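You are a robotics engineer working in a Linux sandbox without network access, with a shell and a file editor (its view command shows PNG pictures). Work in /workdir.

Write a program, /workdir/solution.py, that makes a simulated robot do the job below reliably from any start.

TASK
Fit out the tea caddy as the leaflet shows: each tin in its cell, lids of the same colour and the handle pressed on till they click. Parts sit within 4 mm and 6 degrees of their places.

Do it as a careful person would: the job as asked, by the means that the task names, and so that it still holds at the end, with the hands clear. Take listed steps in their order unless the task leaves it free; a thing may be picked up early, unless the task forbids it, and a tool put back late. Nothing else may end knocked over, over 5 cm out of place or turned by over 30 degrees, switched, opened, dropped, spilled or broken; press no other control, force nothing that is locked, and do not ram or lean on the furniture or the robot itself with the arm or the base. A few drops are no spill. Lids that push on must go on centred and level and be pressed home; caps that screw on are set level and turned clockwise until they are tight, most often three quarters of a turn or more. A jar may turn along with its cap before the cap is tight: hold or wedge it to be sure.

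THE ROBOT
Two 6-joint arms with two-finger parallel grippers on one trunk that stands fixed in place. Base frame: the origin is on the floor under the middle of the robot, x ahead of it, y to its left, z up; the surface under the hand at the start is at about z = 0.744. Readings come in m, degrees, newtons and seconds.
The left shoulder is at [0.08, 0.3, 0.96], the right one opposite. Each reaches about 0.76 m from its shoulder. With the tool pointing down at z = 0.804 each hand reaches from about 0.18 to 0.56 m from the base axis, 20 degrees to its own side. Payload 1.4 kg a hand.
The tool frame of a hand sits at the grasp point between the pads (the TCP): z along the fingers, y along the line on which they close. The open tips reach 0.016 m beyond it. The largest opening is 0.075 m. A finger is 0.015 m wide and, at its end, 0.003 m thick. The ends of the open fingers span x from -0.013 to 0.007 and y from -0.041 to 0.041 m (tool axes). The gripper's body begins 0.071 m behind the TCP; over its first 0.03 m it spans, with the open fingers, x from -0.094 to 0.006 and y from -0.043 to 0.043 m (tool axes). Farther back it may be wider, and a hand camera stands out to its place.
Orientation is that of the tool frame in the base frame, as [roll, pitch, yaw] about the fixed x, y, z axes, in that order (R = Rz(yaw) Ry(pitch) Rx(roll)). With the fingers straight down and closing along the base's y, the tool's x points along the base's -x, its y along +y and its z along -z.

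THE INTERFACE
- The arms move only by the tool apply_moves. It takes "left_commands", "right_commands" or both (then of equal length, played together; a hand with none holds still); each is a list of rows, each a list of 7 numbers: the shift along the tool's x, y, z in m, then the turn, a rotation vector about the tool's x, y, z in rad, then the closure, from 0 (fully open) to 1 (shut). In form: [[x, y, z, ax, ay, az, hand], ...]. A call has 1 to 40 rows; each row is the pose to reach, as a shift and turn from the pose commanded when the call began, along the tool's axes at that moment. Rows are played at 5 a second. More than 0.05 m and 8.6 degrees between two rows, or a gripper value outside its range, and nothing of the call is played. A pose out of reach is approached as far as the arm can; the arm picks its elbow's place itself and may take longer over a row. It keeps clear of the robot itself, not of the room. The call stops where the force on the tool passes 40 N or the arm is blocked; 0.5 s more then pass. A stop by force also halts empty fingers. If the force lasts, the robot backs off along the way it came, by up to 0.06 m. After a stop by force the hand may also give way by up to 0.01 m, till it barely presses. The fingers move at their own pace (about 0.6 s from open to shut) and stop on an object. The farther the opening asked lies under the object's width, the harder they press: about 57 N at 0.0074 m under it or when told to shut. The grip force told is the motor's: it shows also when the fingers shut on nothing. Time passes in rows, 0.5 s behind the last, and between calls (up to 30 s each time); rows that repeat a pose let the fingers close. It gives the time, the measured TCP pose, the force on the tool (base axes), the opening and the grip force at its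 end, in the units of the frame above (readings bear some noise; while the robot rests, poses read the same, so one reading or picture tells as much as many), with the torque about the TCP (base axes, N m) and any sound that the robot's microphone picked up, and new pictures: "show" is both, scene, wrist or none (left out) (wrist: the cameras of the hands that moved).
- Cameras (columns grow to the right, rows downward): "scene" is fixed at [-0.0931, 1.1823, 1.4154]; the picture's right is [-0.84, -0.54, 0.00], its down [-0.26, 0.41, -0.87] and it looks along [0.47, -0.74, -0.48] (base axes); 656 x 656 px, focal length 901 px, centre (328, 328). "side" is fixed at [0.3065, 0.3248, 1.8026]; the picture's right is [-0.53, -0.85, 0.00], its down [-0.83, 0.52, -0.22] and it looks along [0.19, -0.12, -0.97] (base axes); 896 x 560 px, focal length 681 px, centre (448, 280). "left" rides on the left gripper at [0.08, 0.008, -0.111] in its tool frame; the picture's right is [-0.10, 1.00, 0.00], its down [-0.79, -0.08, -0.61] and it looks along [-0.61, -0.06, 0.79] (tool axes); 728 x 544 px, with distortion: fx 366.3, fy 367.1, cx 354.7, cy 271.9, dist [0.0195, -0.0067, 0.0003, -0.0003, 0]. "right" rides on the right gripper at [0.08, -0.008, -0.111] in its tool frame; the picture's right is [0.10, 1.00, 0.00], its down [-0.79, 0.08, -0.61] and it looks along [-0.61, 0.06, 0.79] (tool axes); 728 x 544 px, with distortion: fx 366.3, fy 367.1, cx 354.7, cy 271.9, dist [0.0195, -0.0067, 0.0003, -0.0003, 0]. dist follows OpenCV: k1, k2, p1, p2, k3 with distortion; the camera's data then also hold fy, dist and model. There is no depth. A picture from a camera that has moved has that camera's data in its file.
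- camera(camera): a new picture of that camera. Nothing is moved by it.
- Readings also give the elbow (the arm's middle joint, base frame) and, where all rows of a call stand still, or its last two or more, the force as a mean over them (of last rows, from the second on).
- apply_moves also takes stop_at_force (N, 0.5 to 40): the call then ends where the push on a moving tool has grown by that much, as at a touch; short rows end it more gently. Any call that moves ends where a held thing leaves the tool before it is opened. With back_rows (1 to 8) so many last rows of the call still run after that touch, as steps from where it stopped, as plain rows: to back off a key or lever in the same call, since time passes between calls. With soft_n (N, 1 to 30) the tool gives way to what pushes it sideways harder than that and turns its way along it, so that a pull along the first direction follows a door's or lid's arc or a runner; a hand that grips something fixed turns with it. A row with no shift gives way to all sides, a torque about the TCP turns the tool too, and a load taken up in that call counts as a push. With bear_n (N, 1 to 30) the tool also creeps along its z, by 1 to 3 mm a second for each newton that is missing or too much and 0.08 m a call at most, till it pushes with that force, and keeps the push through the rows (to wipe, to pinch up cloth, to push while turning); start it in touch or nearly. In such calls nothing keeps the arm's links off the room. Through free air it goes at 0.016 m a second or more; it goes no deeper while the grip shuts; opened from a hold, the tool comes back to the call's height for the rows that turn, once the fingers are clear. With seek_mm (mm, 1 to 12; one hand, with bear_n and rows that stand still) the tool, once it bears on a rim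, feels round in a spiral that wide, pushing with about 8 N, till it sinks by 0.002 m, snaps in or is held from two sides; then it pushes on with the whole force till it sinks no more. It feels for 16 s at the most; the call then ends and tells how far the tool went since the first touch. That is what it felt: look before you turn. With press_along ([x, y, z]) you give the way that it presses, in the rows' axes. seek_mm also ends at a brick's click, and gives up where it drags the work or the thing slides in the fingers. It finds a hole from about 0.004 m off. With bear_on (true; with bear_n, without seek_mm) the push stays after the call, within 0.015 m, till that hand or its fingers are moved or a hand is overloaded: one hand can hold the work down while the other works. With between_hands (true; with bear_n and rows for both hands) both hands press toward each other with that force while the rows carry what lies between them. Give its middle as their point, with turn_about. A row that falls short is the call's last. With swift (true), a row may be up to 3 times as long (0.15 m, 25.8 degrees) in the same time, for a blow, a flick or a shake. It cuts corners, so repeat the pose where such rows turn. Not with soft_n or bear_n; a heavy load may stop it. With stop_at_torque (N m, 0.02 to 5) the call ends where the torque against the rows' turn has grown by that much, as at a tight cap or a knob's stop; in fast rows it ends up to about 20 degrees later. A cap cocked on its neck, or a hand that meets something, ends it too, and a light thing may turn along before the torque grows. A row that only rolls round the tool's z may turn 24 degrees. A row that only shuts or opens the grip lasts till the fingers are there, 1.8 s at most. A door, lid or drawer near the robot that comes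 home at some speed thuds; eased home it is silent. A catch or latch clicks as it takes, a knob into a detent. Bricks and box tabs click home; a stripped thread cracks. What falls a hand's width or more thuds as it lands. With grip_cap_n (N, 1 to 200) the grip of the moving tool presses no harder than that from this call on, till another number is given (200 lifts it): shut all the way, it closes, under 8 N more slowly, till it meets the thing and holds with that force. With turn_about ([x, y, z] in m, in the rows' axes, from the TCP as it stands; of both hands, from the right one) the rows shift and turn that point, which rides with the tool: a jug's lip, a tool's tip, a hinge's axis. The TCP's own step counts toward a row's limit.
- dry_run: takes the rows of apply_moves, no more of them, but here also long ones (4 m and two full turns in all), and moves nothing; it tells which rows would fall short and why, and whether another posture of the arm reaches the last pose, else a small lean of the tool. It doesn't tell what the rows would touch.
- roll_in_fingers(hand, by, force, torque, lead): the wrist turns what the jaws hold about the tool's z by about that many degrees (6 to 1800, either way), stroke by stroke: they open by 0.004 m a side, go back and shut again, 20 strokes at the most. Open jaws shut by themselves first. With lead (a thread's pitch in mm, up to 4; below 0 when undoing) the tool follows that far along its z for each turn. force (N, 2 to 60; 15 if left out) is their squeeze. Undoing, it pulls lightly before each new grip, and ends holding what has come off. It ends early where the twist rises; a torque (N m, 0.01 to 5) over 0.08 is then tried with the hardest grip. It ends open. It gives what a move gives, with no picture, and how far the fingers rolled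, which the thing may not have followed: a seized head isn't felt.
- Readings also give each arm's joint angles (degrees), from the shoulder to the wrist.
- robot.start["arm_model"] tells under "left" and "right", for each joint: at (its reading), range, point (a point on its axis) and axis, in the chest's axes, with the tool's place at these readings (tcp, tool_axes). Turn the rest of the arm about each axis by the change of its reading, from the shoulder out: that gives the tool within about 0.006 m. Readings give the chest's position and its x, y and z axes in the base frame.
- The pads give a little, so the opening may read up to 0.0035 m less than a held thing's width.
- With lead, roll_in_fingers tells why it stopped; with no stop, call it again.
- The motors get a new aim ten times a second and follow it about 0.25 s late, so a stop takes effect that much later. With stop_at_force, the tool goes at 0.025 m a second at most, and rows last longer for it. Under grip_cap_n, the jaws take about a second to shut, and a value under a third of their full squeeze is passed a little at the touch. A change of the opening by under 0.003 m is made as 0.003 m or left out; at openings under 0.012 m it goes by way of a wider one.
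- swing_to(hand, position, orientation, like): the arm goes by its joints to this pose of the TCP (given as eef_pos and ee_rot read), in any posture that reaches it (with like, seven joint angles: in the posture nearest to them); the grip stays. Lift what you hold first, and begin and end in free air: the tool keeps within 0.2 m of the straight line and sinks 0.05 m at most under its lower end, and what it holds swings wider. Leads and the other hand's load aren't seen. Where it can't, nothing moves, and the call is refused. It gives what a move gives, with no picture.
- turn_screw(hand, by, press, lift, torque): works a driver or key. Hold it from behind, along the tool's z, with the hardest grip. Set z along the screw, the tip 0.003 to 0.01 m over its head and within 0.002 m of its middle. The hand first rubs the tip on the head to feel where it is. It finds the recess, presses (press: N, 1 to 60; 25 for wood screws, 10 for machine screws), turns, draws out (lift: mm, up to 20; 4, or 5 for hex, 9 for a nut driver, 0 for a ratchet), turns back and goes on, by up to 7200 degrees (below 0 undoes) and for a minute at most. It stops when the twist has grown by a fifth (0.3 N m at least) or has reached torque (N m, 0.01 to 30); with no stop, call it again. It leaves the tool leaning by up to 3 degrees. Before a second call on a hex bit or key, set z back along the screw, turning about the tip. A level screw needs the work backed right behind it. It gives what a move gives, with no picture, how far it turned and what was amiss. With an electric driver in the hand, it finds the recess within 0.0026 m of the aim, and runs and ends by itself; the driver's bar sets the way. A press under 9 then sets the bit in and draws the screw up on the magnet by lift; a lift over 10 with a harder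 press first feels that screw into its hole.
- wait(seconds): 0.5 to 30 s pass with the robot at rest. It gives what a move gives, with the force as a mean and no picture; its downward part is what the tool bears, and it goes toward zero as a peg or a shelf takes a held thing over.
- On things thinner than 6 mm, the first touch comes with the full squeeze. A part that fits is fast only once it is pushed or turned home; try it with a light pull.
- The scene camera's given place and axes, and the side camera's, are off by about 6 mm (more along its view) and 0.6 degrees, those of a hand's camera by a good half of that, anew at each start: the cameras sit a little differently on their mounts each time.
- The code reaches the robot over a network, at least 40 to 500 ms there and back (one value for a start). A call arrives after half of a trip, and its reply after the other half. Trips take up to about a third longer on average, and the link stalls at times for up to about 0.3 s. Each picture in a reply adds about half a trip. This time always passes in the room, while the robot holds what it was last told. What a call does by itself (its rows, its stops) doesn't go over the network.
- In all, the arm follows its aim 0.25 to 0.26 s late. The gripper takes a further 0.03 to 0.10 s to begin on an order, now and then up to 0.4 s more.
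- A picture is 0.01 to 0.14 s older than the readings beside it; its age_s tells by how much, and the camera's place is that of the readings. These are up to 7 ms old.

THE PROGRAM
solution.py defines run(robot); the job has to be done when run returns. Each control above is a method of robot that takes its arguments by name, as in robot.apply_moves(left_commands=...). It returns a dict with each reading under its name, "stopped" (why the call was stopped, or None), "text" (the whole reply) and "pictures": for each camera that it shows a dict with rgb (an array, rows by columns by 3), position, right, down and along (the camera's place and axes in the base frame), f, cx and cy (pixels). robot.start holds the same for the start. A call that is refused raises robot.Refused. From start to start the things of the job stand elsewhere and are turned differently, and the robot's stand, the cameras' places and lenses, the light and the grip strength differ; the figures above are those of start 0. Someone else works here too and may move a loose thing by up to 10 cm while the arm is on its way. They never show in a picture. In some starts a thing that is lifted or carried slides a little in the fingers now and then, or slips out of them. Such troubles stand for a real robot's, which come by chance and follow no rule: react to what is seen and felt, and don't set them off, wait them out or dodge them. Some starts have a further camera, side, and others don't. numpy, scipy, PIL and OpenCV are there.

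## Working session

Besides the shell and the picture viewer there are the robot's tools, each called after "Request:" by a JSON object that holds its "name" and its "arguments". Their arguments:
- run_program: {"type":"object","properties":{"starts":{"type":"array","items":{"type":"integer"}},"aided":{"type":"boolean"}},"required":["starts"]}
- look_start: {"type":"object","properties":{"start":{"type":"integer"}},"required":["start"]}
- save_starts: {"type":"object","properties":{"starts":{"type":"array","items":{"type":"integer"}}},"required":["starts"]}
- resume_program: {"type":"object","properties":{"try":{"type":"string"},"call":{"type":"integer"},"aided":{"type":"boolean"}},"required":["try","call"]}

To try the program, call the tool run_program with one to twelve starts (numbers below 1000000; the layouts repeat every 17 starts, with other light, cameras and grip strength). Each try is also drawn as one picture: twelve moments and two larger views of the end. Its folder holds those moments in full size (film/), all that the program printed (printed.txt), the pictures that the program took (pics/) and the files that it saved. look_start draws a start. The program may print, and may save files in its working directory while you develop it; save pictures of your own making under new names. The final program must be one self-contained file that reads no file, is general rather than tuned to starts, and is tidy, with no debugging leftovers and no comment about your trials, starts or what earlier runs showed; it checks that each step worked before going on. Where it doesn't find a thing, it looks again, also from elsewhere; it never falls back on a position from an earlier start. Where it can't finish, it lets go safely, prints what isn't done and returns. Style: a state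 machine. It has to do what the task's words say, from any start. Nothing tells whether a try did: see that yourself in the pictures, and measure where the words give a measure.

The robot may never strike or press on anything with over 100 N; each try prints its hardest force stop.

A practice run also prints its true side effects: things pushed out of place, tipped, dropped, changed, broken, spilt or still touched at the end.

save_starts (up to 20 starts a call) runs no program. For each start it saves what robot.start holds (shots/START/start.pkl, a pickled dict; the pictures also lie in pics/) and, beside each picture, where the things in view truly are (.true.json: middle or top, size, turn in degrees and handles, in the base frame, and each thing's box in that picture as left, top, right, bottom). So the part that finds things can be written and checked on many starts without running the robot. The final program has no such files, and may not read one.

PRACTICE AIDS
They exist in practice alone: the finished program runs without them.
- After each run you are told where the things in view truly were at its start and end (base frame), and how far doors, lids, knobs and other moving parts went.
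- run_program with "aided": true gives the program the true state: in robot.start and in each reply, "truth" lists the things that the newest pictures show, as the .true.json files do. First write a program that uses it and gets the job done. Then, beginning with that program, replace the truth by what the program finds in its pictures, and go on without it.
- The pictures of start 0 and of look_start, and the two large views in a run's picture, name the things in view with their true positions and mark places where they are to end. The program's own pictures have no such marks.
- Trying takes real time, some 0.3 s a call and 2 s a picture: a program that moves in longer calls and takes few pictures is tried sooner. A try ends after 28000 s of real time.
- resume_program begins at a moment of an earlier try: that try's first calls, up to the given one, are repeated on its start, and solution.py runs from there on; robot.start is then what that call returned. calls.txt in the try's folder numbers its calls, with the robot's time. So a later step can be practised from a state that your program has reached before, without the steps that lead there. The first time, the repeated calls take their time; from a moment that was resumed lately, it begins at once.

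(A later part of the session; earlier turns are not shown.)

```bash
cd /workdir; cat src/h_strategy.py
```

```text
# ---------------------------------------------------------------- choosing the next move

@dataclass
class Handling:
    """How a kind of thing is taken. The fingers close along the y of each of its sites, unless they only press."""
    width: float
    opening: float
    parting: float
    tilts: range
    offsets: tuple
    heights: tuple
    spins: int
    lift: float
    sites: tuple = (np.eye(4),)
    rolls: tuple = (0,)
    dodge: tuple = (0, 0)
    squeeze: float = 0.0
    slides: bool = False
    press: float = 0.0
    backing: float = 0.0

    @cached_property
    def choices(self):
        return grid(range(len(self.sites)), self.tilts, self.offsets, self.heights, self.rolls).T

    @cached_property
    def turns(self):
        return turn("z", np.arange(self.spins) * 2 * np.pi / self.spins)

    @cached_property
    def grips(self):
        """The tool's poses on the thing, by turn and choice."""
        site, tilt, offset, height, roll = self.choices
        tools = slanted(tilt * DEG) @ turn("z", roll * DEG) @ shift(*-PAD_POINT)
        ends = np.vstack([FINGER_END + (0, side * (self.opening / 2 + 3), 0) for side in SIDES])
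        tools = shift(offset, 0, height - carry(tools, ends)[..., 2].min(1)) @ tools
        return self.turns[:, None] @ np.array(self.sites)[site.astype(int)] @ tools

    @cached_property
    def takes(self):
        """The grips as they are made: in the rack, the hand shifts and leans away from what stands behind."""
        return shift(y=-self.dodge[0]) @ turn("x", self.dodge[1] * DEG) @ self.grips

    @cached_property
    def costs(self):
        _, tilt, offset, height, _ = self.choices
        return (tilt / 40) ** 2 + np.abs(offset) / 28 + (height - min(self.heights)) / 15


ACROSS = turn("z", 90 * DEG)
WALLS = tuple(turn("z", k * 90 * DEG) @ shift(y=middle) for k, middle in enumerate((60.7, 95.7) * 2))
HANDLING = {
    DIVIDERS[0]: Handling(5, 24, 13, range(-30, 51, 5), (-60, -48, -12, 0, 12, 48, 60), (22,), 2, 52, dodge=(3.5, 6)),
    **dict.fromkeys(DIVIDERS[1:], Handling(5, 22, 13, range(-30, 51, 5), (-34, -27, -20, 20, 27, 34), (23,), 2, 52,
                                           dodge=(0, 3))),
    **dict.fromkeys(TINS, Handling(50, 72, 55, range(-16, 69, 6), (0,), (46, 52), 36, 54, squeeze=46)),
    **dict.fromkeys(LIDS, Handling(51, 72, 56, range(-16, 55, 5), (0,), (3,), 36, 28)),
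    "handle": Handling(18, 40, 36, range(-30, 51, 5), (-30, -15, 0, 15, 30), (GRIP_HEIGHT - 12,), 2, 34, dodge=(-2, 3)),
    "caddy": Handling(19, 40, 26, range(-20, 61, 10), (-30, 0, 30), (24,), 1, 35, WALLS, slides=True),
    "rack": Handling(0, 70, 70, range(-5, 56, 5), (0,), (RACK_TOP + 2,), 1, 35, (shift(y=-62) @ ACROSS,),
                     slides=True, press=10)}
HOOKING = Handling(0, 70, 70, range(10, 61, 5), (-4, 0, 4, 8), (30, 33), 1, 35, (shift(y=-66) @ ACROSS,), slides=True)
RIGHTING = replace(HANDLING[TINS[0]], opening=68, tilts=range(-150, 151, 10), heights=(30, 40))
BY_A_LEG = Handling(4, 30, 30, range(-160, 161, 10), (-4, 4), (30, 45, 60), 2, 40,
                    tuple(shift(side * 98.7) @ ACROSS for side in SIDES), backing=45)
NIPPING = replace(HANDLING[TINS[0]], tilts=range(50, 73, 2), offsets=(-8, -4, 0), heights=(49, 52, 55),
                  lift=24, squeeze=43)
DRAGGING = Handling(0, 14, 14, range(58, 79, 5), (-15, -10, -5, 0), (LID_HEIGHT + 2,), 36, 25, rolls=(-90, 90),
                    slides=True, press=4)
RAKING = replace(DRAGGING, tilts=range(52, 77, 3), offsets=(24,))


@dataclass
class Seat:
    """A thing's place on its parent: how deep it goes in, with how much play, and whether it clicks."""
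    parent: str
    pose: np.ndarray
    depth: float = 0.0
    play: float = 5.0
    clicks: bool = False


@dataclass
class Move:
    """The grip is the tool's pose on the thing as it is taken, the hold its pose over the seat."""
    name: str
    hand: str
    handling: Handling
    grip: np.ndarray
    hold: np.ndarray
    seat: Seat
    cost: float


LID_SEAT, HANDLE_SEAT = 61.5, 23.5
STEPS = (*zip(DIVIDERS), TINS[:3], TINS[3:], LIDS, ("handle",))
PARKING_COST, SLIDING_COST, AWKWARD_COST = 3.0, 3.0, 9.0
NO_POINTS = np.zeros((0, 3))


def leaflet(front):
    """Each part's seat; front is 1 if the caddy's label faces its -y, else -1."""
    return {DIVIDERS[0]: Seat("caddy", shift(z=FLOOR), RIM - FLOOR, 0.6),
            **{name: Seat("caddy", shift(side * PITCH / 2, 0, FLOOR) @ ACROSS, RIM - FLOOR, 0.6)
               for name, side in zip(DIVIDERS[1:], SIDES)},
            **{tin: Seat("caddy", shift(*front * cell, FLOOR), RIM - FLOOR, 2.0)
               for tin, cell in zip(TINS, CELLS.values())},
            **{lid: Seat(tin, shift(z=LID_SEAT), TIN_HEIGHT - LID_SEAT, 1.4, True) for lid, tin in zip(LIDS, TINS)},
            "handle": Seat("caddy", shift(z=HANDLE_SEAT), RIM - HANDLE_SEAT, 0.7, True)}


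def stretch(hand, points):
    """A cost for working far from the shoulder or very near it."""
    distance = norm(points[..., :2] - SHOULDER[hand][:2], axis=-1)
    return (np.maximum(distance - 470, 0) / 130) ** 3 + (np.maximum(300 - distance, 0) / 40) ** 2


def outline(name):
    shape = SHAPES[name]
    return Shape.sample(wires(box(*zip(shape.low[:2], shape.high[:2]), 0)))[:, :3]


def feet(name, poses):
    """Points near the table along the middle of a thing in these poses."""
    length, width = SHAPES[name].high[:2]
    return carry(poses, grid(np.linspace(-1, 1, 5) * (length - width), [0], [5]))


def footprint_gap(name, poses, points):
    """How far the points are, seen from above, from a box-shaped thing in each of these poses."""
    shape, local = SHAPES[name], carry(inv(poses), points)
    return norm(np.maximum(np.maximum(shape.low - local, local - shape.high), 0)[..., :2], axis=-1)


class Strategy:
    """Picks the next move. Where a part is out of reach, it or the rack or the caddy is first brought nearer."""

    def __init__(self, planner):
        self.planner, self.world, self.ground = planner, planner.world, planner.ground
        self.seats, self.todo = leaflet(1), []
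        self.goals, self.begun, self.arranged = {}, [], False
        self.visited = {name: [] for name in SHAPES}

    def handling(self, name):
        if self.toppled(name):
            return RIGHTING if name in TINS else BY_A_LEG
        if name in RACKED and name in self.loose():
            return replace(HANDLING[name], dodge=(0, 0))
        return HOOKING if name == "rack" and DIVIDERS[-1] in self.world.riders(name) else HANDLING[name]

    def toppled(self, name):
        return lean(self.world.pose(name)) > 45 * DEG

    def loose(self):
        return [name for name in self.world.riders("table") if name in self.seats]

    def in_caddy(self, name):
        seat = self.seats[name]
        return seat.pose if seat.parent == "caddy" else self.in_caddy(seat.parent) @ seat.pose

    def next_move(self, todo):
        self.todo = todo
        move = None if self.arranged else self.rearranging()
        self.arranged = not move
        move = move or self.fitting() or self.rearranging(urgency=10)
        if move:
            self.visited[move.name].append(self.world.pose(move.name))
            self.begun = [] if move.seat.depth else self.begun
        return move

    def fitting(self):
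        """The move for a part of the leaflet's next step, far seats first, or one that prepares it."""
        step = [name for name in next(step for step in STEPS if self.todo[0] in step) if name in self.todo]
        if "handle" in step and self.toppled("handle"):
            return self.righting("handle")
        step.sort(key=lambda name: -(self.world.pose("caddy") @ self.in_caddy(name))[0, 3])
        for name in step:
            move = self.best_move(name, [(self.seats[name], 0)])
            if move:
                awkward = [name] if move.cost > AWKWARD_COST and name in self.loose() else []
                return next(filter(None, map(self.fetching, awkward + self.walled_in(move))), move)
        for name in step:
            move = (not self.toppled(name) and self.unblocking(name, [(self.seats[name], 0)])
                    or name in self.loose() and self.fetching(name))
            if move:
                return move
        return None

    def best_move(self, name, seats, handling=None, ignoring=()):
        """The cheapest way to take a thing to one of the seats, each of which comes with a cost."""
        world, pose_costs, handling, moves = self.world, self.planner.pose_costs, handling or self.handling(name), []
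        start, fitted = world.pose(name), {"caddy", *self.seats} - {*self.todo, *self.loose()}
        ignoring = {*ignoring, *fitted} if "caddy" in ignoring else set(ignoring)
        dodged = set(world.riders("rack")) - {name} if name in world.riders("rack") else set()
        for hand in HANDS:
            taking = pose_costs(hand, start @ handling.takes, handling.opening, handling.lift, dodged | ignoring)
            usable = np.isfinite(taking).any(0)
            taking = (taking + handling.costs)[:, usable]
            takes, grips = handling.takes[:, usable], handling.grips[:, usable]
            for seat, extra in seats:
                if taking.min(initial=np.inf) + extra >= min([move.cost for move in moves], default=np.inf):
                    break
                goal = world.pose(seat.parent) @ seat.pose
                gone = {name, *world.riders(name), *(ignoring - fitted if seat.depth else ignoring)}
                giving = pose_costs(hand, goal @ grips, handling.parting, handling.lift, gone)
                if seat.depth:
                    giving += unsteadiness(world.joints_for(hand, goal @ grips), seat.play)
                if handling.slides:
                    halfway = part_way(start, goal, 0.5) @ grips
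                    costs = taking + np.maximum(giving, pose_costs(hand, halfway, handling.parting, 0, gone))
                else:
                    costs = taking + giving.min(0)
                spin, choice = np.unravel_index(costs.argmin(), costs.shape)
                if np.isfinite(costs.min()):
                    turned = seat.pose @ handling.turns[0 if handling.slides else giving[:, choice].argmin()]
                    moves.append(Move(name, hand, handling, takes[spin, choice], grips[spin * handling.slides, choice],
                                      replace(seat, pose=turned), costs.min() + extra))
        return min(moves, key=lambda move: move.cost, default=None)

    def redirected(self, move, seats):
        """The move to the first free one of the seats that the hand can bring its load to as it holds it."""
        world, handling = self.world, move.handling
        for seat in seats:
            goal = world.pose(seat.parent) @ seat.pose
            costs = self.planner.pose_costs(move.hand, goal @ handling.turns @ inv(world.bodies[move.name].pose),
                                            handling.parting, handling.lift, (move.name,))
            free = seat.depth or world.clearance(feet(move.name, goal), world.riders("table"), 80).min() > 30
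            if free and np.isfinite(costs.min()):
                return replace(move, seat=replace(seat, pose=seat.pose @ handling.turns[costs.argmin()]))
        return None

    def unblocking(self, name, seats, handling=None):
        """A move that clears away something which keeps the hand from taking a thing to one of the seats."""
        world = self.world
        others = [other for other in self.loose() if other != name]
        if name in self.loose() and not self.goals:
            others += ["rack", *world.riders("rack"), "caddy"]
        move = self.best_move(name, seats, handling, others)
        if move is None:
            return None
        for other in others[::-1]:
            rest = [each for each in others if each != other]
            easier = self.swept(move, other)[0] > 3 and move or self.best_move(name, seats, handling, rest)
            move, others = (easier, rest) if easier else (move, others)
        for other in others:
            points = self.swept(move, other)[1]
            aside = self.best_move(other, self.spots(other, keep_off=points)) if other in (*TINS, *LIDS, "handle") \
                else self.rearranging(points)
            if aside:
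                return aside
        return None

    def swept(self, move, other):
        """How near the arm comes to another thing where a move is low, and the points that it passes there."""
        world, shares = self.world, np.linspace(0, 1, 5 if move.handling.slides else 2)[:, None]
        start, goal = world.pose(move.name) @ move.grip, world.pose(move.seat.parent) @ move.seat.pose @ move.hold
        joints = np.array(self.planner.descent(move.hand, part_way(start, goal, shares), move.handling.lift))
        gaps, points = hand_clearance(world, move.hand, joints, move.handling.opening, set(SHAPES) - {other})
        return gaps.min(), points[0].reshape(-1, 3)

    def moving(self, name, seats, handling=None):
        return self.best_move(name, seats, handling) or self.unblocking(name, seats, handling)

    def walled_in(self, move):
        """The far things that no hand could get at any more after this move."""
        trial = self.world.copy()
        trial.put(move.name, move.seat.parent, move.seat.pose, spread())

        def within_reach(world, name):
            movable = {*self.loose(), "rack", *world.riders("rack")} - {name, move.name}
            return any(np.isfinite(Planner(world, self.ground).pose_costs(
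                hand, world.pose(name) @ handling.grips, handling.opening, handling.lift, movable)).any()
                for handling, hand in product((HANDLING[name], NIPPING if name in TINS else DRAGGING), HANDS))

        return [name for name in self.loose() if name != move.name
                and min(stretch(hand, self.world.pose(name)[:3, 3]) for hand in HANDS) > 1
                and not within_reach(trial, name) and within_reach(self.world, name)]

    def righting(self, name):
        """A move that stands a toppled thing up, or else lays it down where it can be taken more nearly end-on."""
        handling, spots = self.handling(name), self.spots(name, count=40)
        stands = spots if name in TINS else self.turned(name, spots, np.eye(4), range(0, 180, 45))
        beds = self.turned(name, spots, LYING[name][0], range(0, 360, 45))
        poses = self.world.pose("table") @ np.reshape([bed.pose for bed, _ in beds], (-1, 1, 1, 4, 4))
        at_present, onward = (
            np.min([self.planner.pose_costs(hand, tools, handling.opening, handling.lift, [name]) + handling.costs
                    for hand in HANDS], (0, -2, -1))
            for tools in (self.world.pose(name) @ handling.grips, poses @ handling.grips[::handling.spins // 2]))
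        beds = [(bed, cost + 2 * more) for (bed, cost), more in zip(beds, onward) if more < at_present - 0.5]
        return self.moving(name, stands + sorted(beds, key=lambda bed: bed[1]))

    def turned(self, name, spots, rest, yaws):
        """Seats at the spots for a thing that rests so, at each of these headings that leaves it room."""
        world, shape, seats = self.world, SHAPES[name], []
        others = [other for other in world.riders("table") if other != name]
        centred = shift(*-carry(rest, [shape.middle])[0, :2]) @ rest
        for (spot, cost), yaw in product(spots, yaws):
            pose = spot.pose @ turn("z", yaw * DEG) @ centred
            points = carry(world.pose("table") @ pose, grid(*np.linspace(shape.low, shape.high, 5).T))
            if self.ground.room(points).min() > 0 and world.clearance(points, others, 80).min() > 10:
                seats.append((replace(spot, pose=pose), cost))
        return seats

    def fetching(self, name):
        """A move that brings a thing nearer."""
        if self.toppled(name):
            return self.righting(name)
        spots = self.spots(name, nearer=True)
        move = self.moving(name, spots)
        if name in RACKED or move and move.cost < AWKWARD_COST:
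            return move
        if name in LIDS:
            spots = self.spots(name, nearer=True, dragged=True)
            return self.moving(name, spots, RAKING) or self.moving(name, spots, DRAGGING) or move
        return self.moving(name, spots, NIPPING) or move

    def spots(self, name, nearer=False, dragged=False, keep_off=NO_POINTS, count=20):
        """Free places on the table for a tin, a lid or the handle, the best first; none where it has been twice."""
        world, here, table = self.world, self.world.pose(name), self.world.pose("table")
        poses = table @ shift(*self.ground.cells.T) @ turn("z", heading(here))
        poses = poses[self.ground.room(feet(name, poses)).min(1) > 34]
        places, points = np.vstack([here[:3, 3], poses[:, :3, 3]]), feet(name, poses)
        if dragged:
            points += np.linspace(0, 0.8, 5)[:, None] * (feet(name, here) - points)
        cell = (self.goals.get("caddy", world.pose("caddy")) @ self.in_caddy(name))[:3, 3]
        at_present, *onward = np.min([stretch(hand, places) + stretch(hand, cell) for hand in HANDS], 0)
        gaps = world.clearance(points, [other for other in world.riders("table") if other != name], 80).ravel()
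        for thing, goal in self.goals.items():
            gaps = np.minimum(gaps, self.sweep_gap(thing, goal, points.reshape(-1, 3)) - 8)
        low = keep_off[keep_off[:, 2] < table[2, 3] + SHAPES[name].high[2] + 15]
        gaps = np.minimum(gaps, KDTree(low[:, :2]).query(points[..., :2])[0].ravel() - 10)
        gaps, ways = gaps.reshape(-1, 5).min(1), norm(places[1:] - places[0], axis=1)
        costs = onward + ways / 300 + 3 * np.exp((38 - gaps) / 8)
        costs[(gaps < 38) | (nearer & (onward > at_present - 0.2)) | (dragged & (ways > 130))] = np.inf
        costs[sum(alike(former, poses, 35, 180) for former in self.visited[name]) > 1] = np.inf
        spots = []
        while len(spots) < count and np.isfinite(costs.min(initial=np.inf)):
            best = poses[costs.argmin()]
            spots.append((Seat("table", inv(table) @ best, play=SHAPES[name].high[1] / 6), costs.min()))
            costs[norm(places[1:] - best[:3, 3], axis=1) < 35] = np.inf
        return spots

    def sweep_gap(self, name, goals, points):
        return np.min([footprint_gap(name, part_way(self.world.pose(name), goals, share), points)
                       for share in (0.25, 0.5, 0.75, 1)], 0)

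    def in_the_way(self, name, goals, other):
        """Whether a slide to each goal would come too near a loose thing."""
        points = feet(other, self.world.pose(other))
        margin = np.minimum(footprint_gap(name, self.world.pose(name), points) - 2, 33)
        return (self.sweep_gap(name, goals, points) < margin).any(-1)

    def rearranging(self, keep_off=NO_POINTS, urgency=1):
        """The next move towards the arrangement that was begun, or else towards the best that can be."""
        candidates = chain(self.begun, islice(self.arrangements(keep_off, urgency), 8))
        move = next(filter(None, map(self.towards, candidates)), None)
        self.begun, self.goals = [self.goals] if move and move.name not in self.goals else [], {}
        return move

    def towards(self, goals):
        """The first slide to these goals, or a move that clears its way."""
        seats = {name: [(Seat("table", inv(self.world.pose("table")) @ goal), 0)] for name, goal in goals.items()}
        slides = [self.best_move(name, seats[name], ignoring={*self.loose(), *goals} - {name}) for name in goals]
        if not all(slides):
            return None
        self.goals, name = goals, slides[0].name
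        clearing = [other for other in self.loose() if self.in_the_way(name, goals[name], other)]
        if not clearing:
            return self.moving(name, seats[name])
        passed = self.swept(slides[0], name)[1]
        return next(filter(None, (self.moving(each, self.spots(each, keep_off=passed)) for each in clearing)), None)

    def restoring(self, name, home):
        """The slide that takes a thing back to where it stood, unless it is still near there."""
        way = (self.world.bodies[name].pose - home)[:3, 3]
        seats = [(Seat("table", shift(*short * unit(way)) @ home), short / 10) for short in range(0, 31, 10)]
        return self.best_move(name, seats) if norm(way) > 40 else None

    def reach_costs(self, name, poses, holder=None):
        """For each pose of a thing, the postures' cost for each hand and grip that its holder leaves room for."""
        handling, costs, cramped = self.handling(name), [], False
        grips, opening = (handling.takes, handling.opening) if holder == "rack" else (handling.grips, handling.parting)
        if holder:
            points, margins = finger_probes(opening)
            points = carry((self.world.bodies[name].pose if holder == "rack" else self.in_caddy(name)) @ grips, points)
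            cramped = (np.minimum(SHAPES[holder].distance(points), points[..., 2]) < margins + 0.5).any(-1)
        for hand in HANDS:
            low, high = (self.world.joints_for(hand, shift(z=z) @ poses[:, None, None] @ grips)
                         for z in (0, handling.lift))
            cost = np.where(cramped, np.inf, np.maximum(posture_cost(low), posture_cost(high)))
            if holder == "caddy":
                cost += unsteadiness(low, self.seats[name].play)
            costs.append(cost.min(1) + handling.costs / 2)
        return np.hstack(costs)

    def slides(self, name, poses):
        """Of these poses, the present one and those to which a thing can be slid, with their costs."""
        start = self.world.pose(name)
        rims = carry(poses, outline(name))
        costs = SLIDING_COST + norm(rims - carry(start, outline(name)), axis=-1).mean(1) / 100
        costs += 0.3 * (self.ground.room(rims) == 0).sum(1)
        useful = (costs < 12) & ~alike(poses, start, 10, 5)
        poses, costs = poses[useful], costs[useful]
        costs += (self.reach_costs(name, poses) + self.reach_costs(name, start[None])).min(1)
        return np.vstack([start[None], poses[np.isfinite(costs)]]), np.r_[0, costs[np.isfinite(costs)]]

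    def arrangements(self, keep_off, urgency):
        """Places for the caddy and the rack that are off the low points and save work in all, the best first.

        The work for the next part counts as many times as the urgency says.
        """
        caddy, rack = self.world.pose("caddy"), self.world.pose("rack")
        x, y, yaw = grid(range(-220, 41, 20), range(-160, 161, 20), (-24, -12, 0, 12, 24)).T
        caddies, rack_rim = shift(x, y) @ caddy @ turn("z", yaw * DEG), carry(rack, outline("rack"))
        margin = min(footprint_gap("caddy", caddy, rack_rim).min() - 1, 12)
        caddies, caddy_costs = self.slides("caddy", caddies[self.sweep_gap("caddy", caddies, rack_rim).min(1) > margin])
        racks, rack_costs = self.slides("rack", rack @ shift(y=-np.arange(20, 300, 10)))
        low = keep_off[keep_off[:, 2] < caddy[2, 3] + RIM + 4]
        caddy_costs[(footprint_gap("caddy", caddies, low) < 10).any(1)] = np.inf
        rack_costs[(footprint_gap("rack", racks, low) < 10).any(1)] = np.inf
        gaps = footprint_gap("caddy", caddies[:, None], carry(racks, outline("rack"))).min(-1)
        costs = np.where(np.minimum.accumulate(gaps, 1) > margin, caddy_costs[:, None] + rack_costs, np.inf)
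        for name in self.todo:
            seats, weight = caddies @ self.in_caddy(name), urgency if name == self.todo[0] else 1
            if name in self.world.riders("rack"):
                taking = self.reach_costs(name, racks @ self.world.bodies[name].pose, "rack")
                costs += weight * np.minimum((self.reach_costs(name, seats, "caddy")[:, None] + taking).min(-1), 40)
            elif name in self.loose():
                giving = np.array([stretch(hand, seats[:, None, :3, 3]) for hand in HANDS])
                taking = np.array([stretch(hand, self.world.pose(name)[None, None, :3, 3]) for hand in HANDS])
                parked = giving.min(0) + PARKING_COST
                blocked = self.in_the_way("caddy", caddies, name)[:, None] | self.in_the_way("rack", racks, name)
                costs += weight * np.where(blocked, parked, np.minimum((giving + taking).min(0) - taking.min(), parked))
        while costs.min() < costs[0, 0]:
            best = np.unravel_index(costs.argmin(), costs.shape)
            yield {name: poses[k] for name, poses, k in zip(("caddy", "rack"), (caddies, racks), best) if k}
            if best[0]:
                costs[1:][norm(caddies[1:, :3, 3] - caddies[best[0], :3, 3], axis=1) < 30] = np.inf
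            else:
                costs[0, best[1]:] = np.inf
```

```bash
cd /workdir; grep -n "==\|PRINT\|SETBACK\|setback" runs/043_start165/log.txt | cut -c1-200; echo; sed -n '/MOVE rack/,$p' runs/043_start165/log.txt | head -50 | cut -c1-200; ls runs/043_start165 | head; ls runs/043_start165/pics | head -50 | tr '\n' ' '
```

```text
7:[8 20] == MOVE green lid right -> table cost 5.3 tilt 24 from [533. -29.] to [ 490. -250.]
28:[27 73] == MOVE yellow lid left -> table cost 4.8 tilt 1 from [500.  63.] to [410. 310.]
49:[44 111] == MOVE caddy left -> table cost 0.9 tilt 30 from [651.  62.] to [491.   2.]
75:[66 156] == MOVE orange lid right -> table cost 6.7 tilt 39 from [ 599. -151.] to [630. -80.]
96:[84 199] == MOVE rack right -> table cost 3.3 tilt 50 from [ 778. -202.] to [ 705. -236.]
116:[101 235] == MOVE rack right -> table cost 2.8 tilt 50 from [ 767. -209.] to [ 703. -239.]
135:[117 272] == MOVE rack right -> table cost 2.3 tilt 40 from [ 730. -230.] to [ 712. -239.]
152:[131 300] == MOVE rack right -> table cost 2.1 tilt 40 from [ 720. -235.] to [ 702. -244.]
169:[145 327] == MOVE rack right -> table cost 3.3 tilt 50 from [ 713. -239.] to [ 776. -205.]
189:[162 364] == MOVE rack right -> table cost 3.3 tilt 50 from [ 733. -229.] to [ 776. -205.]
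209:[178 398] PRINT Not done: long divider, first short divider, second short divider, green tin, red tin, yellow tin, blue tin, orange tin, purple tin, green lid, red lid, yellow lid, blue lid, orang

[84 199] == MOVE rack right -> table cost 3.3 tilt 50 from [ 778. -202.] to [ 705. -236.]
[84 199] REACH
[87 204]   look r ra 5 
[87 204] GRIP
[88 208]   settle 1 2 [-1.   0.7  0.1 -0.1  0.1  0.1]
[89 210]   go [-0.8  0.4 -2.1 -0.1  0.1  0.1] 
[89 210] SLIDE
[90 211]   push [-0. -0.  0.] felt [-4.5, -0.8, 0.4] 
[91 214]   go [-0.2 -3.2 -3.1 -0.2  0.2 -0.6] 
[92 216]   go [-4.4 -1.  -7.8 -0.1  0.8 -0.2] 
[93 218]   go [12.5  4.2 13.9  0.  -1.7  0.3] 
[94 220]   go [ 4.7  3.7  6.6  0.3 -0.9  0.6] 
[95 222]   go [ 2.4  2.3  3.9  0.1 -0.5  0.3] 
[95 222] RELEASE
[96 224]   push [0. 0. 0.] felt [2.1, -1.5, -1.2] [ 1.3 -3.4 -0.1  1.3 -4.5 -0.1] lean [0. 0.]
[97 225]   fingers 70.30 70.30 0.10
[98 227]   go [ 0.6 -0.1  0.4 -0.   0.  -0. ] [ 1.3 -3.4 -0.1  1.3 -4.5 -0.1] lean [0. 0.]
[98 227] CHECK
[99 228]   look rl ca 11 [ 2.5 26.  -0.1  2.5 27.3 -0.1] lean [0. 0.]
[101 235]   look rls ca ra 15 [ 1.5 65.7 -0.1  1.4 68.3 -0.1] lean [0. 0.]
[101 235] == MOVE rack right -> table cost 2.8 tilt 50 from [ 767. -209.] to [ 703. -239.]
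[101 235] REACH
[104 245]   look r ra 7 
[104 245] GRIP
[106 252]   settle 2 2 [ 0.   0.8  0.6 -0.1 -0.1  0.1]
[107 254]   go [ 0.3  0.7  2.3 -0.1 -0.   0.1] 
[107 254] SLIDE
[108 255]   push [-0. -0.  0.] felt [9.4, 0.8, -1.8] 
[109 258]   go [-0.8 -1.6 -3.3 -0.2  0.4 -0.5] 
[110 260]   go [-3.2 -0.7 -6.9 -0.1  0.6  0. ] 
[111 262]   go [-5.2 -0.8 -9.4 -0.2  0.9 -0. ] 
[112 265]   go [ -5.6  -0.3 -11.   -0.1   0.9   0.4] 
[113 266]   go [ -5.4  -0.4 -10.3  -0.1   0.9   0.4] 
[113 266] RELEASE
[114 268]   push [0. 0. 0.] felt [0.5, 0.2, 0.6] [2.7 7.2 0.  2.7 5.9 0. ] lean [0. 0.]
[115 269]   fingers 70.30 70.30 0.10
[116 272]   go [ 0.4 -0.  -0.9 -0.   0.  -0. ] [2.7 7.2 0.  2.7 5.9 0. ] lean [0. 0.]
[116 272] CHECK
[117 272]   look rl ca ra 14 [ 3.1 27.1  0.   3.1 28.   0. ] lean [0. 0.]
[117 272] == MOVE rack right -> table cost 2.3 tilt 40 from [ 730. -230.] to [ 712. -239.]
[117 272] REACH
[120 279]   look r ra 6 [-0.  20.2  0.  -0.  20.   0. ] lean [0. 0.]
[120 279] GRIP
[122 285]   settle 2 2 [ 0.7  0.4  1.9  0.1 -0.1  0.3]
[123 287]   go [ 3.4  0.2  5.8  0.1 -0.4  0.3] [-0.  20.2  0.  -0.  20.   0. ] lean [0. 0.]
[123 287] SLIDE
[124 288]   push [-0. -0.  0.] felt [-1.7, 0.3, -0.3] [-0.  20.2  0.  -0.  20.   0. ] lean [0. 0.]
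[125 290]   go [-0.3 -1.6 -1.5  0.1  0.1 -0.1] [-0.  20.2  0.  -0.  20.   0. ] lean [0. 0.]
[126 292]   go [-2.3 -1.5 -3.5 -0.1  0.4 -0.3] [-0.  20.2  0.  -0.  20.   0. ] lean [0. 0.]
[127 294]   go [-2.2 -1.2 -3.8 -0.1  0.3 -0.3] [-0.  20.2  0.  -0.  20.   0. ] lean [0. 0.]
calls.txt
film
film.png
log.pkl
log.txt
map.pkl
pics
printed.txt
solution.py
000_left.json 000_left.png 000_right.json 000_right.png 000_scene.json 000_scene.png 000_side.json 000_side.png 003_left.json 003_left.png 003_right.json 003_right.png 005_left.json 005_left.png 005_right.json 005_right.png 008_left.json 008_left.png 008_right.json 008_right.png 010_left.json 010_left.png 010_right.json 010_right.png 017_right.json 017_right.png 029_right.json 029_right.png 036_left.json 036_left.png 036_right.json 036_right.png 042_left.json 042_left.png 050_left.json 050_left.png 059_left.json 059_left.png 059_right.json 059_right.png 063_left.json 063_left.png 086_left.json 086_left.png 086_right.json 086_right.png 091_right.json 091_right.png 101_right.json 101_right.png 
```

```bash
cd /workdir; cat src/j_job.py
```

```text
# ---------------------------------------------------------------- the job

SURVEY = ((0, 0, 220, 40, 0, -5, 0), (32, 42, 260, 50, -15, 8, 8), (-10, 10, 300, 40, 25, 15, -10),
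          (-42, -32, 260, 50, 15, 8, -8))
SEARCH_PLACES = ((700, 0), (700, 300), (700, -300), (550, 600), (450, 0), (400, 300), (400, -300), (500, -600))
SEARCH_AREA = drum((50, 15), (150, 15))
PECKS = np.array([(0, 0), (0, 0), (0, 1), (0, -1), (1.5, 0.5), (-1.5, -0.5),
                  (1.2, -1.3), (-1.2, 1.3), (0.6, 2), (-0.6, -2)])
HOVER, ENTERED, STRIDE = 4.5, 3.2, 12.0
NUDGES = ((3, -1.5), (6, 1.6))
PRESSES = (6, 13, 19, 25, 31)
WIGGLE = np.array([(1, 0), (0, 1), (-1, 0), (0, -1)] * 2 + [(0, 0)])
ALONG_PADS = np.array([1, 0, 1, 0, 1, 0])
NARROW = 8.0
MOST_TRIES, MOST_SETBACKS, MOST_MOVES = 3, 20, 70


class State(Enum):
    """Each state's value names the method of Job that does its work and returns the next state."""
    SURVEY = "survey"
    CHOOSE = "choose"
    SEARCH = "search"
    REACH = "reach"
    GRIP = "grip"
    SLIDE = "slide"
    LIFT = "lift"
    CARRY = "carry"
    ENTER = "enter"
    LOWER = "lower"
    PRESS = "press"
    RELEASE = "release"
    CHECK = "check"
    RECOVER = "recover"
    RETRY = "retry"
    RETRIEVE = "retrieve"
    FINISH = "finish"
    DONE = "done"


class Job:
    def __init__(self, robot):
        self.robot, self.arms = robot, Arms(robot)
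        self.world, self.ground = self.arms.world, Ground()
        self.lookout, self.planner = Lookout(self.world), Planner(self.world, self.ground)
        self.strategy = Strategy(self.planner)
        self.todo, self.given_up = [name for step in STEPS for name in step], []
        self.lenses, self.bystanders, self.watching = {}, {}, []
        self.move = self.origin = self.clear_height = self.rack_home = self.front = None
        self.moves = self.setbacks = self.tries = 0

    def run(self):
        state = State.SURVEY
        while state is not State.DONE:
            try:
                state = getattr(self, state.value)()
            except (Setback, self.robot.Refused) as trouble:
                print(f"{state.name}: {trouble}")
                self.setbacks += 1
                state = State.DONE if state is State.FINISH else State.RECOVER
        left = self.given_up + self.todo
        print("Not done: " + ", ".join(left) if left else "The caddy is fitted out.")

    # ---- looking

    def study(self, pictures, wanted=(), mapping=False):
        seen = set()
        for picture in pictures:
            seen.update(self.lookout.study(picture, set(wanted) - seen))
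            self.lenses[picture.hand] = picture
            if mapping:
                self.ground.study(self.world, picture)
        for picture, hand in product(pictures, HANDS):
            seen.update(self.lookout.confirm(picture, self.world.riders(hand))[0])
        self.lookout.sightings.update({name: self.lookout.sightings[name] or 1 for name in seen})
        return seen

    def look(self, *hands, show="wrist", **options):
        return self.study(self.arms.pictures(hands, show), **options)

    def aim_camera(self, hand, points, axis, postures=()):
        """Brings an empty hand to where its camera sees the points, clear of these postures of the other arm."""
        view = self.planner.viewpoint(hand, self.lenses[hand], points, axis, [*postures, self.arms.joints(OTHER[hand])])
        if view is not None:
            self.arms.set_opening(hand, NARROW)
            with suppress(Setback):
                self.travel(hand, view)

    def look_at(self, points, wanted, axis=(0, 0, 1)):
        hand = min((hand for hand in HANDS if not self.planner.load(hand)),
                   key=lambda hand: norm(points.mean(0) - SHOULDER[hand]))
        if not self.planner.load(OTHER[hand]):
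            self.rest(OTHER[hand])
        self.aim_camera(hand, points, axis)
        return self.look(hand, OTHER[hand], show="both", wanted=wanted)

    def watch_from_aside(self):
        """Lets the free hand's camera watch the seat too, for a lean that the holding hand's own can't see."""
        hand, (length, width, _) = self.move.hand, SHAPES[self.move.name].high
        foot = grid(np.linspace(-1.05, 1.05, 9) * length, (-width - 5.5, width + 5.5), (1, 25))
        postures = [self.world.joints_for(hand, self.over_seat(height)) for height in (self.move.handling.lift, 0)]
        self.aim_camera(OTHER[hand], carry(self.seat_pose() @ shift(z=self.move.seat.depth), foot),
                        self.over_seat(0)[:3, 1], postures)
        self.watching = [OTHER[hand], hand]

    def missing(self):
        racked = set(RACKED) - set(self.strategy.loose())
        needed = ["caddy", *("rack" if name in racked else name for name in self.todo)]
        return [name for name in needed if not self.lookout.sightings[name]]

    def find(self, name):
        """Looks for a thing where it was last, from above and from the sides, and then all over the table."""
        views = [(place, (0, 0, 1)) for place in SEARCH_PLACES]
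        if name in self.world.bodies:
            last = upright(self.world.pose(name))
            views[:0] = [(last[:2, 3], last[:3, axis]) for axis in (2, 1, 2, 0, 1)]
        return any(name in self.look_at(carry(self.world.pose("table") @ shift(*place), SEARCH_AREA), [name], axis)
                   for place, axis in views * 2)

    def look_from_aside(self, points, wanted):
        hand = OTHER[self.move.hand]
        posture = self.arms.joints(hand)
        self.aim_camera(hand, points, (0, 0, 1))
        seen = self.look(hand, OTHER[hand], show="both", wanted=wanted)
        self.travel(hand, posture)
        return seen

    def look_before_taking(self):
        """Makes sure that the thing is still there: it shows, or else what it stands in or bears."""
        name, hand = self.move.name, self.move.hand
        holder = self.world.bodies[name].parent
        signs = {name, holder, *self.world.riders(name)}
        seen = (signs & self.look(hand, wanted=signs)
                or signs & self.look_from_aside(carry(self.world.pose(name), SHAPES[name].spots), signs))
        if not seen and self.world.match(self.lenses[hand], name).share > 0.3:
            self.lookout.sightings[name if holder == "table" else holder] = 0
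            raise Setback(f"the {name} isn't where it was")

    def note_bystanders(self):
        involved = self.move.name, self.world.bodies[self.move.name].parent
        self.bystanders = {name: self.world.pose(name) for name in self.world.riders("table") if name not in involved}

    def disturbed(self):
        """Whether one of the other things has been moved meanwhile; those that have gone missing are looked for."""
        noted = self.bystanders
        for name, pose in noted.items():
            if not self.lookout.sightings[name]:
                self.look_from_aside(pose[:3, 3] + SEARCH_AREA, [name])
        self.note_bystanders()
        return not all(alike(pose, self.world.pose(name), 25, 180) for name, pose in noted.items())

    # ---- moving

    def travel(self, hand, goal):
        if np.abs(goal - self.arms.joints(hand)).max() > 2.5 * DEG:
            opening = max(self.arms.opening(hand), (1 - self.arms.closure[hand]) * WIDE_OPEN)
            self.arms.follow({hand: self.planner.route(hand, goal, opening)}, 0.55 if self.planner.load(hand) else 1)

    def rest(self, hand):
        self.travel(hand, REST[hand])

    def withdraw(self):
        """Takes the hand straight up from among the things."""
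        if self.clear_height:
            height, self.clear_height = self.clear_height - self.world.pose(self.move.hand)[2, 3], None
            self.arms.rise(self.move.hand, height)

    def let_go(self):
        hand, handling = self.move.hand, self.move.handling
        self.arms.work_fingers(hand, max(self.arms.opening(hand), handling.parting))
        if handling.backing and self.clear_height:
            with suppress(OutOfReach):
                self.arms.go(hand, self.world.pose(hand) @ shift(z=-handling.backing))
        self.withdraw()

    def over_thing(self, height):
        return shift(z=height) @ self.world.pose(self.move.name) @ self.move.grip

    def over_seat(self, height, offset=(0, 0)):
        """The tool's pose that holds the thing so high over its seat."""
        return shift(z=height) @ self.seat_pose() @ shift(*offset) @ inv(self.world.bodies[self.move.name].pose)

    def seat_pose(self):
        return self.world.pose(self.move.seat.parent) @ self.move.seat.pose

    def misfit(self):
        """Where the ends of the thing's foot are, from their places in the seat."""
        shape = SHAPES[self.move.name]
        ends = np.array([(shape.low[0], 0, 0), (shape.high[0], 0, 0)]) * (not shape.rings)
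        return carry(inv(self.seat_pose()) @ self.world.pose(self.move.name), ends) - ends

    def off_centre(self):
        return norm(self.misfit()[:, :2], axis=1).max()

    def holding(self):
        hand = self.move.hand
        return self.arms.opening(hand) > self.move.handling.width / 3 and self.arms.reply[hand + "_grasp_force"] > 4

    def check_grip(self):
        if not self.holding():
            raise Setback(f"the {self.move.name} has slipped out")

    def allow_slip(self, distance, angle):
        pads = adjoint(inv(self.world.bodies[self.move.name].pose) @ shift(*PAD_POINT))
        slip = spread(distance, 0.08 * distance, distance, 0.15 * distance, angle, 0.12 * distance)
        self.world.loosen(self.move.name, pads @ slip @ pads.T)

    def hangs_lower(self, amount):
        """An early touch tells that the thing hangs lower in the fingers than it seemed."""
        body = self.world.bodies[self.move.name]
        body.pose = body.pose @ shift(z=-min(amount, 4))
        self.allow_slip(2, 2.5)

    def allow_nudge(self, name, amount):
        """Contact may have moved this thing and whatever it stands in."""
        while name != "table":
            body = self.world.bodies[name]
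            self.world.loosen(name, level(body.pose, amount ** 2 * spread(1, 1, yaw=0.4)))
            name = body.parent

    def assume_in(self, seat):
        doubt = spread(0.6 * seat.play, 0.6 * seat.play) + SEATED
        self.world.put(self.move.name, seat.parent, seat.pose, level(seat.pose, doubt))
        self.allow_nudge(seat.parent, 1)

    def hover(self, offset):
        """Steers the thing by sight to just over the mouth of its seat."""
        seat = self.move.seat
        for _ in range(4):
            if not self.arms.settle(self.move.hand, self.over_seat(seat.depth, offset), seat.play / 2, HOVER):
                return
            self.check_grip()
            self.allow_slip(0.3, 0.4)
            self.look(*self.watching)

    def sound(self):
        """After a touch, the heights of the thing's ends over its seat."""
        self.check_grip()
        self.allow_slip(0.3, 2.5)
        self.allow_nudge(self.move.seat.parent, 0.7)
        self.look(*self.watching)
        return self.misfit()[:, 2]

    def bear(self, force, wiggle):
        foot = self.world.bodies[self.move.name].pose[:3, 3]
        forces = np.c_[wiggle * WIGGLE, np.full(len(WIGGLE), -force)]
        self.arms.push(self.move.hand, foot, *forces, drive=BRACED_WRIST if wiggle else 1)

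    def give_up(self, name):
        """Leaves out a part and all that needs it; one that is gone is no longer in the way."""
        if name in self.world.riders("table") and not self.lookout.sightings[name]:
            self.world.put(name, None, np.eye(4), spread())
        self.given_up += [part for part in self.todo
                          if name in (part, self.strategy.seats[part].parent, "caddy", "rack", *DIVIDERS)] or [name]
        self.todo = [part for part in self.todo if part not in self.given_up]
        return State.FINISH if name == "caddy" else State.CHOOSE

    # ---- the states

    def survey(self):
        taken = self.robot.start["pictures"]
        self.study([Picture(name, taken[name]) for name in (*FIXED_CAMERAS, *HANDS) if name in taken], mapping=True)
        for hand in HANDS:
            self.arms.set_opening(hand, NARROW)
        for left_bearing, right_bearing, *posture in SURVEY:
            self.arms.follow({hand: between(self.arms.joints(hand), stand_by(hand, bearing, *posture))
                              for hand, bearing in zip(HANDS, (left_bearing, right_bearing))})
            self.look(*HANDS, mapping=True)
        self.ground.finish(self.world)
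        return State.CHOOSE

    def choose(self):
        self.moves += 1
        if self.moves > MOST_MOVES or self.setbacks > MOST_SETBACKS:
            return State.FINISH
        votes = self.lookout.label_votes
        if not self.front and TINS[0] in self.todo[:1] and abs(votes) > 0.8:
            self.front = np.sign(votes)
            self.strategy.seats = leaflet(self.front)
        if self.missing() or not self.front and TINS[0] in self.todo[:1]:
            return State.SEARCH
        if not self.todo:
            self.move = self.rack_home is not None and self.strategy.restoring("rack", self.rack_home)
            return State.REACH if self.move else State.FINISH
        self.move = self.strategy.next_move(self.todo)
        return State.REACH if self.move else self.give_up(self.todo[0])

    def search(self):
        if self.missing():
            name = self.missing()[0]
            return State.CHOOSE if self.find(name) else self.give_up(name)
        caddy, votes = self.world.pose("caddy"), self.lookout.label_votes
        for side in SIDES:
            self.look_at(carry(caddy, LABEL * (1, side, 1)), ["caddy"], caddy[:3, 1])
        if abs(self.lookout.label_votes) <= abs(votes):
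            raise Setback("the caddy's label can't be seen")
        return State.CHOOSE

    def reach(self):
        hand, handling = self.move.hand, self.move.handling
        self.note_bystanders()
        self.rest(OTHER[hand])
        self.arms.regain(hand)
        self.arms.set_opening(hand, handling.opening)
        for _ in range(3):
            planned = self.over_thing(handling.lift)
            self.travel(hand, self.world.joints_for(hand, planned))
            self.look_before_taking()
            if self.disturbed():
                return State.CHOOSE
            if alike(planned, self.over_thing(handling.lift), 8, 4):
                return State.GRIP
            cost = self.planner.pose_costs(hand, self.over_thing(0)[None], handling.opening, handling.lift)
            if not (alike(planned, self.over_thing(handling.lift), 30, 10) and np.isfinite(cost[0])):
                break
        self.planner.failures[hand].append(shift(z=-handling.lift) @ planned)
        return State.CHOOSE

    def grip(self):
        name, hand, handling = self.move.name, self.move.hand, self.move.handling
        self.clear_height = self.over_thing(handling.lift)[2, 3]
        self.arms.settle(hand, self.over_thing(0.6 * handling.lift), 2)
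        if not handling.width:
            self.arms.go(hand, self.over_thing(-0.4 * handling.press))
            return State.SLIDE
        self.arms.go(hand, self.over_thing(0), 0.2)
        self.arms.settle(hand, self.over_thing(0), 1.5)
        self.arms.work_fingers(hand, handling.squeeze)
        if not self.holding() or self.arms.opening(hand) > handling.width + 3:
            raise Setback(f"the fingers missed the {name}")
        return State.SLIDE if handling.slides else State.LIFT

    def slide(self):
        name, hand, world = self.move.name, self.move.hand, self.world
        if name == "rack" and self.rack_home is None:
            self.rack_home = world.bodies[name].pose
        start = world.pose(name)
        grip, motion = inv(start) @ world.pose(hand), to_vector(inv(start) @ self.seat_pose())
        force = 2 * unit(rotate(start, motion[:3])) - (0, 0, self.move.handling.press)
        try:
            self.arms.push(hand, FINGER_END[0], force * (0, 0, 1))
            for share in (*np.linspace(0, 1, 2 + int(norm(motion[:3]) / 20))[1:], 1):
                tool = start @ to_pose(share * motion) @ grip
                self.arms.go(hand, tool, 0.2, effort=(FINGER_END[0], force))
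                lag = (carry(tool, FINGER_END) - carry(world.pose(hand), FINGER_END))[0]
                force += 0.1 * lag * (1, 1, 0)
                if norm(force[:2]) > 12:
                    raise Setback(f"the {name} doesn't slide")
        finally:
            moved = inv(world.pose("table")) @ world.pose(hand) @ inv(grip)
            world.put(name, "table", shift(*moved[:2, 3]) @ turn("z", heading(moved)), spread(8, 8, yaw=4))
        return State.RELEASE

    def lift(self):
        name, hand, body = self.move.name, self.move.hand, self.world.bodies[self.move.name]
        self.origin, self.tries = Seat(body.parent, body.pose), 0
        if body.parent == "rack":
            self.origin = Seat("rack", upright(body.pose), RACK_TOP - RACK_FLOOR, 0.8)
        missed_by = to_vector(inv(self.world.pose(hand)) @ self.over_thing(0))
        self.allow_nudge(body.parent, 2)
        self.world.put(name, hand, to_pose(missed_by * ALONG_PADS) @ inv(self.move.hold), spread())
        self.allow_slip(2, 2.5)
        self.withdraw()
        self.check_grip()
        return State.CARRY

    def carry(self):
        name, hand, seat, lift = self.move.name, self.move.hand, self.move.seat, self.move.handling.lift
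        planned = self.over_seat(lift)
        self.rest(OTHER[hand])
        self.travel(hand, self.world.joints_for(hand, planned))
        self.check_grip()
        self.watching = [hand]
        if name in RACKED or seat.depth and (self.move.handling is RIGHTING or self.tries):
            self.watch_from_aside()
        seen = self.look(*self.watching, wanted=["caddy"] * (seat.parent != "table"))
        if seat.parent != "table" and not {"caddy", seat.parent} & seen:
            self.find("caddy")
        if not self.disturbed() and alike(planned, self.over_seat(lift), 15, 8):
            return State.ENTER
        move = self.strategy.redirected(self.move, [seat])
        if not move:
            self.tries = MOST_TRIES
            raise Setback(f"the hand can't bring the {name} to its seat")
        self.move = move
        return State.CARRY

    def enter(self):
        hand, seat = self.move.hand, self.move.seat
        self.arms.clicks, self.clear_height = 0, self.over_seat(self.move.handling.lift)[2, 3]
        if not seat.depth:
            self.arms.settle(hand, self.over_seat(0), seat.play / 2.5, HOVER)
            self.arms.dip(hand, 2 * HOVER)
            if (self.world.pose(self.move.name) - self.seat_pose())[2, 3] > 1.5 * HOVER:
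                self.tries = MOST_TRIES
                raise Setback(f"the {self.move.name} doesn't get down to the table")
            return State.RELEASE
        self.arms.settle(hand, self.over_seat(seat.depth + 10), 3)
        drift = np.zeros(2)
        for peck in PECKS if OTHER[hand] in self.watching else PECKS[:4]:
            self.hover((peck + drift) * seat.play)
            self.arms.dip(hand, self.misfit()[:, 2].mean() - seat.depth + 7)
            heights = self.sound()
            for force, sunk in NUDGES:
                if sunk < seat.depth - heights.max() < ENTERED and self.off_centre() < seat.play + 0.9:
                    self.bear(force, 1.5)
                    heights = self.sound()
            if heights.max() < seat.depth - ENTERED or self.arms.clicks:
                return State.LOWER
            if heights.min() < seat.depth - ENTERED:
                drift[0] = drift[0] / 2 + 0.7 * np.sign(heights[0] - heights[1])
            if heights.min() > seat.depth + 2 * seat.play:
                self.hangs_lower(heights.min() - seat.depth)
            self.arms.rise(hand, seat.depth + HOVER - min(heights.min(), seat.depth))
        raise Setback(f"the {self.move.name} doesn't go in")

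    def lower(self):
        hand, seat = self.move.hand, self.move.seat
        height, force, home = self.misfit()[:, 2].max(), 0, 7 if seat.clicks else 2 + 2 * seat.play
        while height > home and not self.arms.clicks:
            if force:
                self.bear(force, 2)
            else:
                self.arms.go(hand, self.over_seat(max(height - STRIDE, -4)), 0.12)
            heights = self.sound()
            force = 0 if heights.max() < max(height - 3, home) else 2 + 1.5 * force
            height = heights.max()
            if force > (20 if np.ptp(heights) < 5 else 3):
                raise Setback(f"the {self.move.name} is stuck")
        return State.PRESS

    def press(self):
        if not self.move.seat.clicks:
            self.bear(4, 0.7)
            return State.RELEASE
        for force in PRESSES:
            self.bear(force, 0)
            if self.arms.clicks:
                return State.RELEASE
        raise Setback(f"the {self.move.name} doesn't click")

    def release(self):
        self.arms.relax(self.move.hand)
        if self.planner.load(self.move.hand):
            self.check_grip()
            self.assume_in(self.move.seat)
        self.let_go()
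        return State.CHECK

    def check(self):
        name, hand = self.move.name, self.move.hand
        if name not in self.look(hand, OTHER[hand], wanted=[name]) and not self.find(name):
            return self.give_up(name)
        if self.move.seat.parent not in ("table", "rack"):
            self.todo.remove(name)
        return State.CHOOSE

    def recover(self):
        if self.setbacks > MOST_SETBACKS + 2 * MOST_TRIES:
            return State.FINISH
        if not self.move:
            return State.CHOOSE
        if self.planner.load(self.move.hand):
            return State.RETRY if self.holding() else State.RETRIEVE
        self.planner.failures[self.move.hand].append(self.over_thing(0))
        self.let_go()
        return State.CHOOSE

    def retry(self):
        """Tries the seat again; after some tries, the thing is put down to be taken anew."""
        name, seats = self.move.name, [self.move.seat]
        self.planner.failures[self.move.hand].append(self.over_seat(0))
        self.tries += 1
        self.allow_slip(4, 3)
        self.withdraw()
        if self.tries >= MOST_TRIES:
            spots = self.strategy.spots(name, keep_off=feet(name, self.seat_pose()))
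            seats = [spot for spot, _ in spots] if SHAPES[name].rings else [self.origin]
        self.move = self.strategy.redirected(self.move, seats) or self.move
        return State.CARRY

    def retrieve(self):
        """Looks for a thing that has slipped out, beginning where it has most likely come down."""
        name, seat = self.move.name, self.move.seat
        seated = seat.depth and not seat.clicks and self.off_centre() < 2 * seat.play
        below = Seat("table", shift(*self.world.pose(name)[:2, 3]))
        self.assume_in(seat if seated else self.origin if name in RACKED else below)
        if name == "handle" and not seated:
            self.world.attach(name, "table")
        self.lookout.sightings[name] = 0
        self.let_go()
        return State.CHECK if seated else State.CHOOSE if self.find(name) else self.give_up(name)

    def finish(self):
        for hand in HANDS:
            if self.planner.load(hand):
                room = hand_clearance(self.world, hand, *self.world.stance[hand], load=self.move.name)[0]
                self.clear_height = self.world.pose(hand)[2, 3] + self.move.handling.lift
                self.arms.dip(hand, max(room, 1))
                self.world.attach(self.move.name, "table")
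                self.let_go()
        for hand in HANDS:
            self.rest(hand)
        self.look(*HANDS, show="both")
        return State.DONE


def run(robot):
    Job(robot).run()
```

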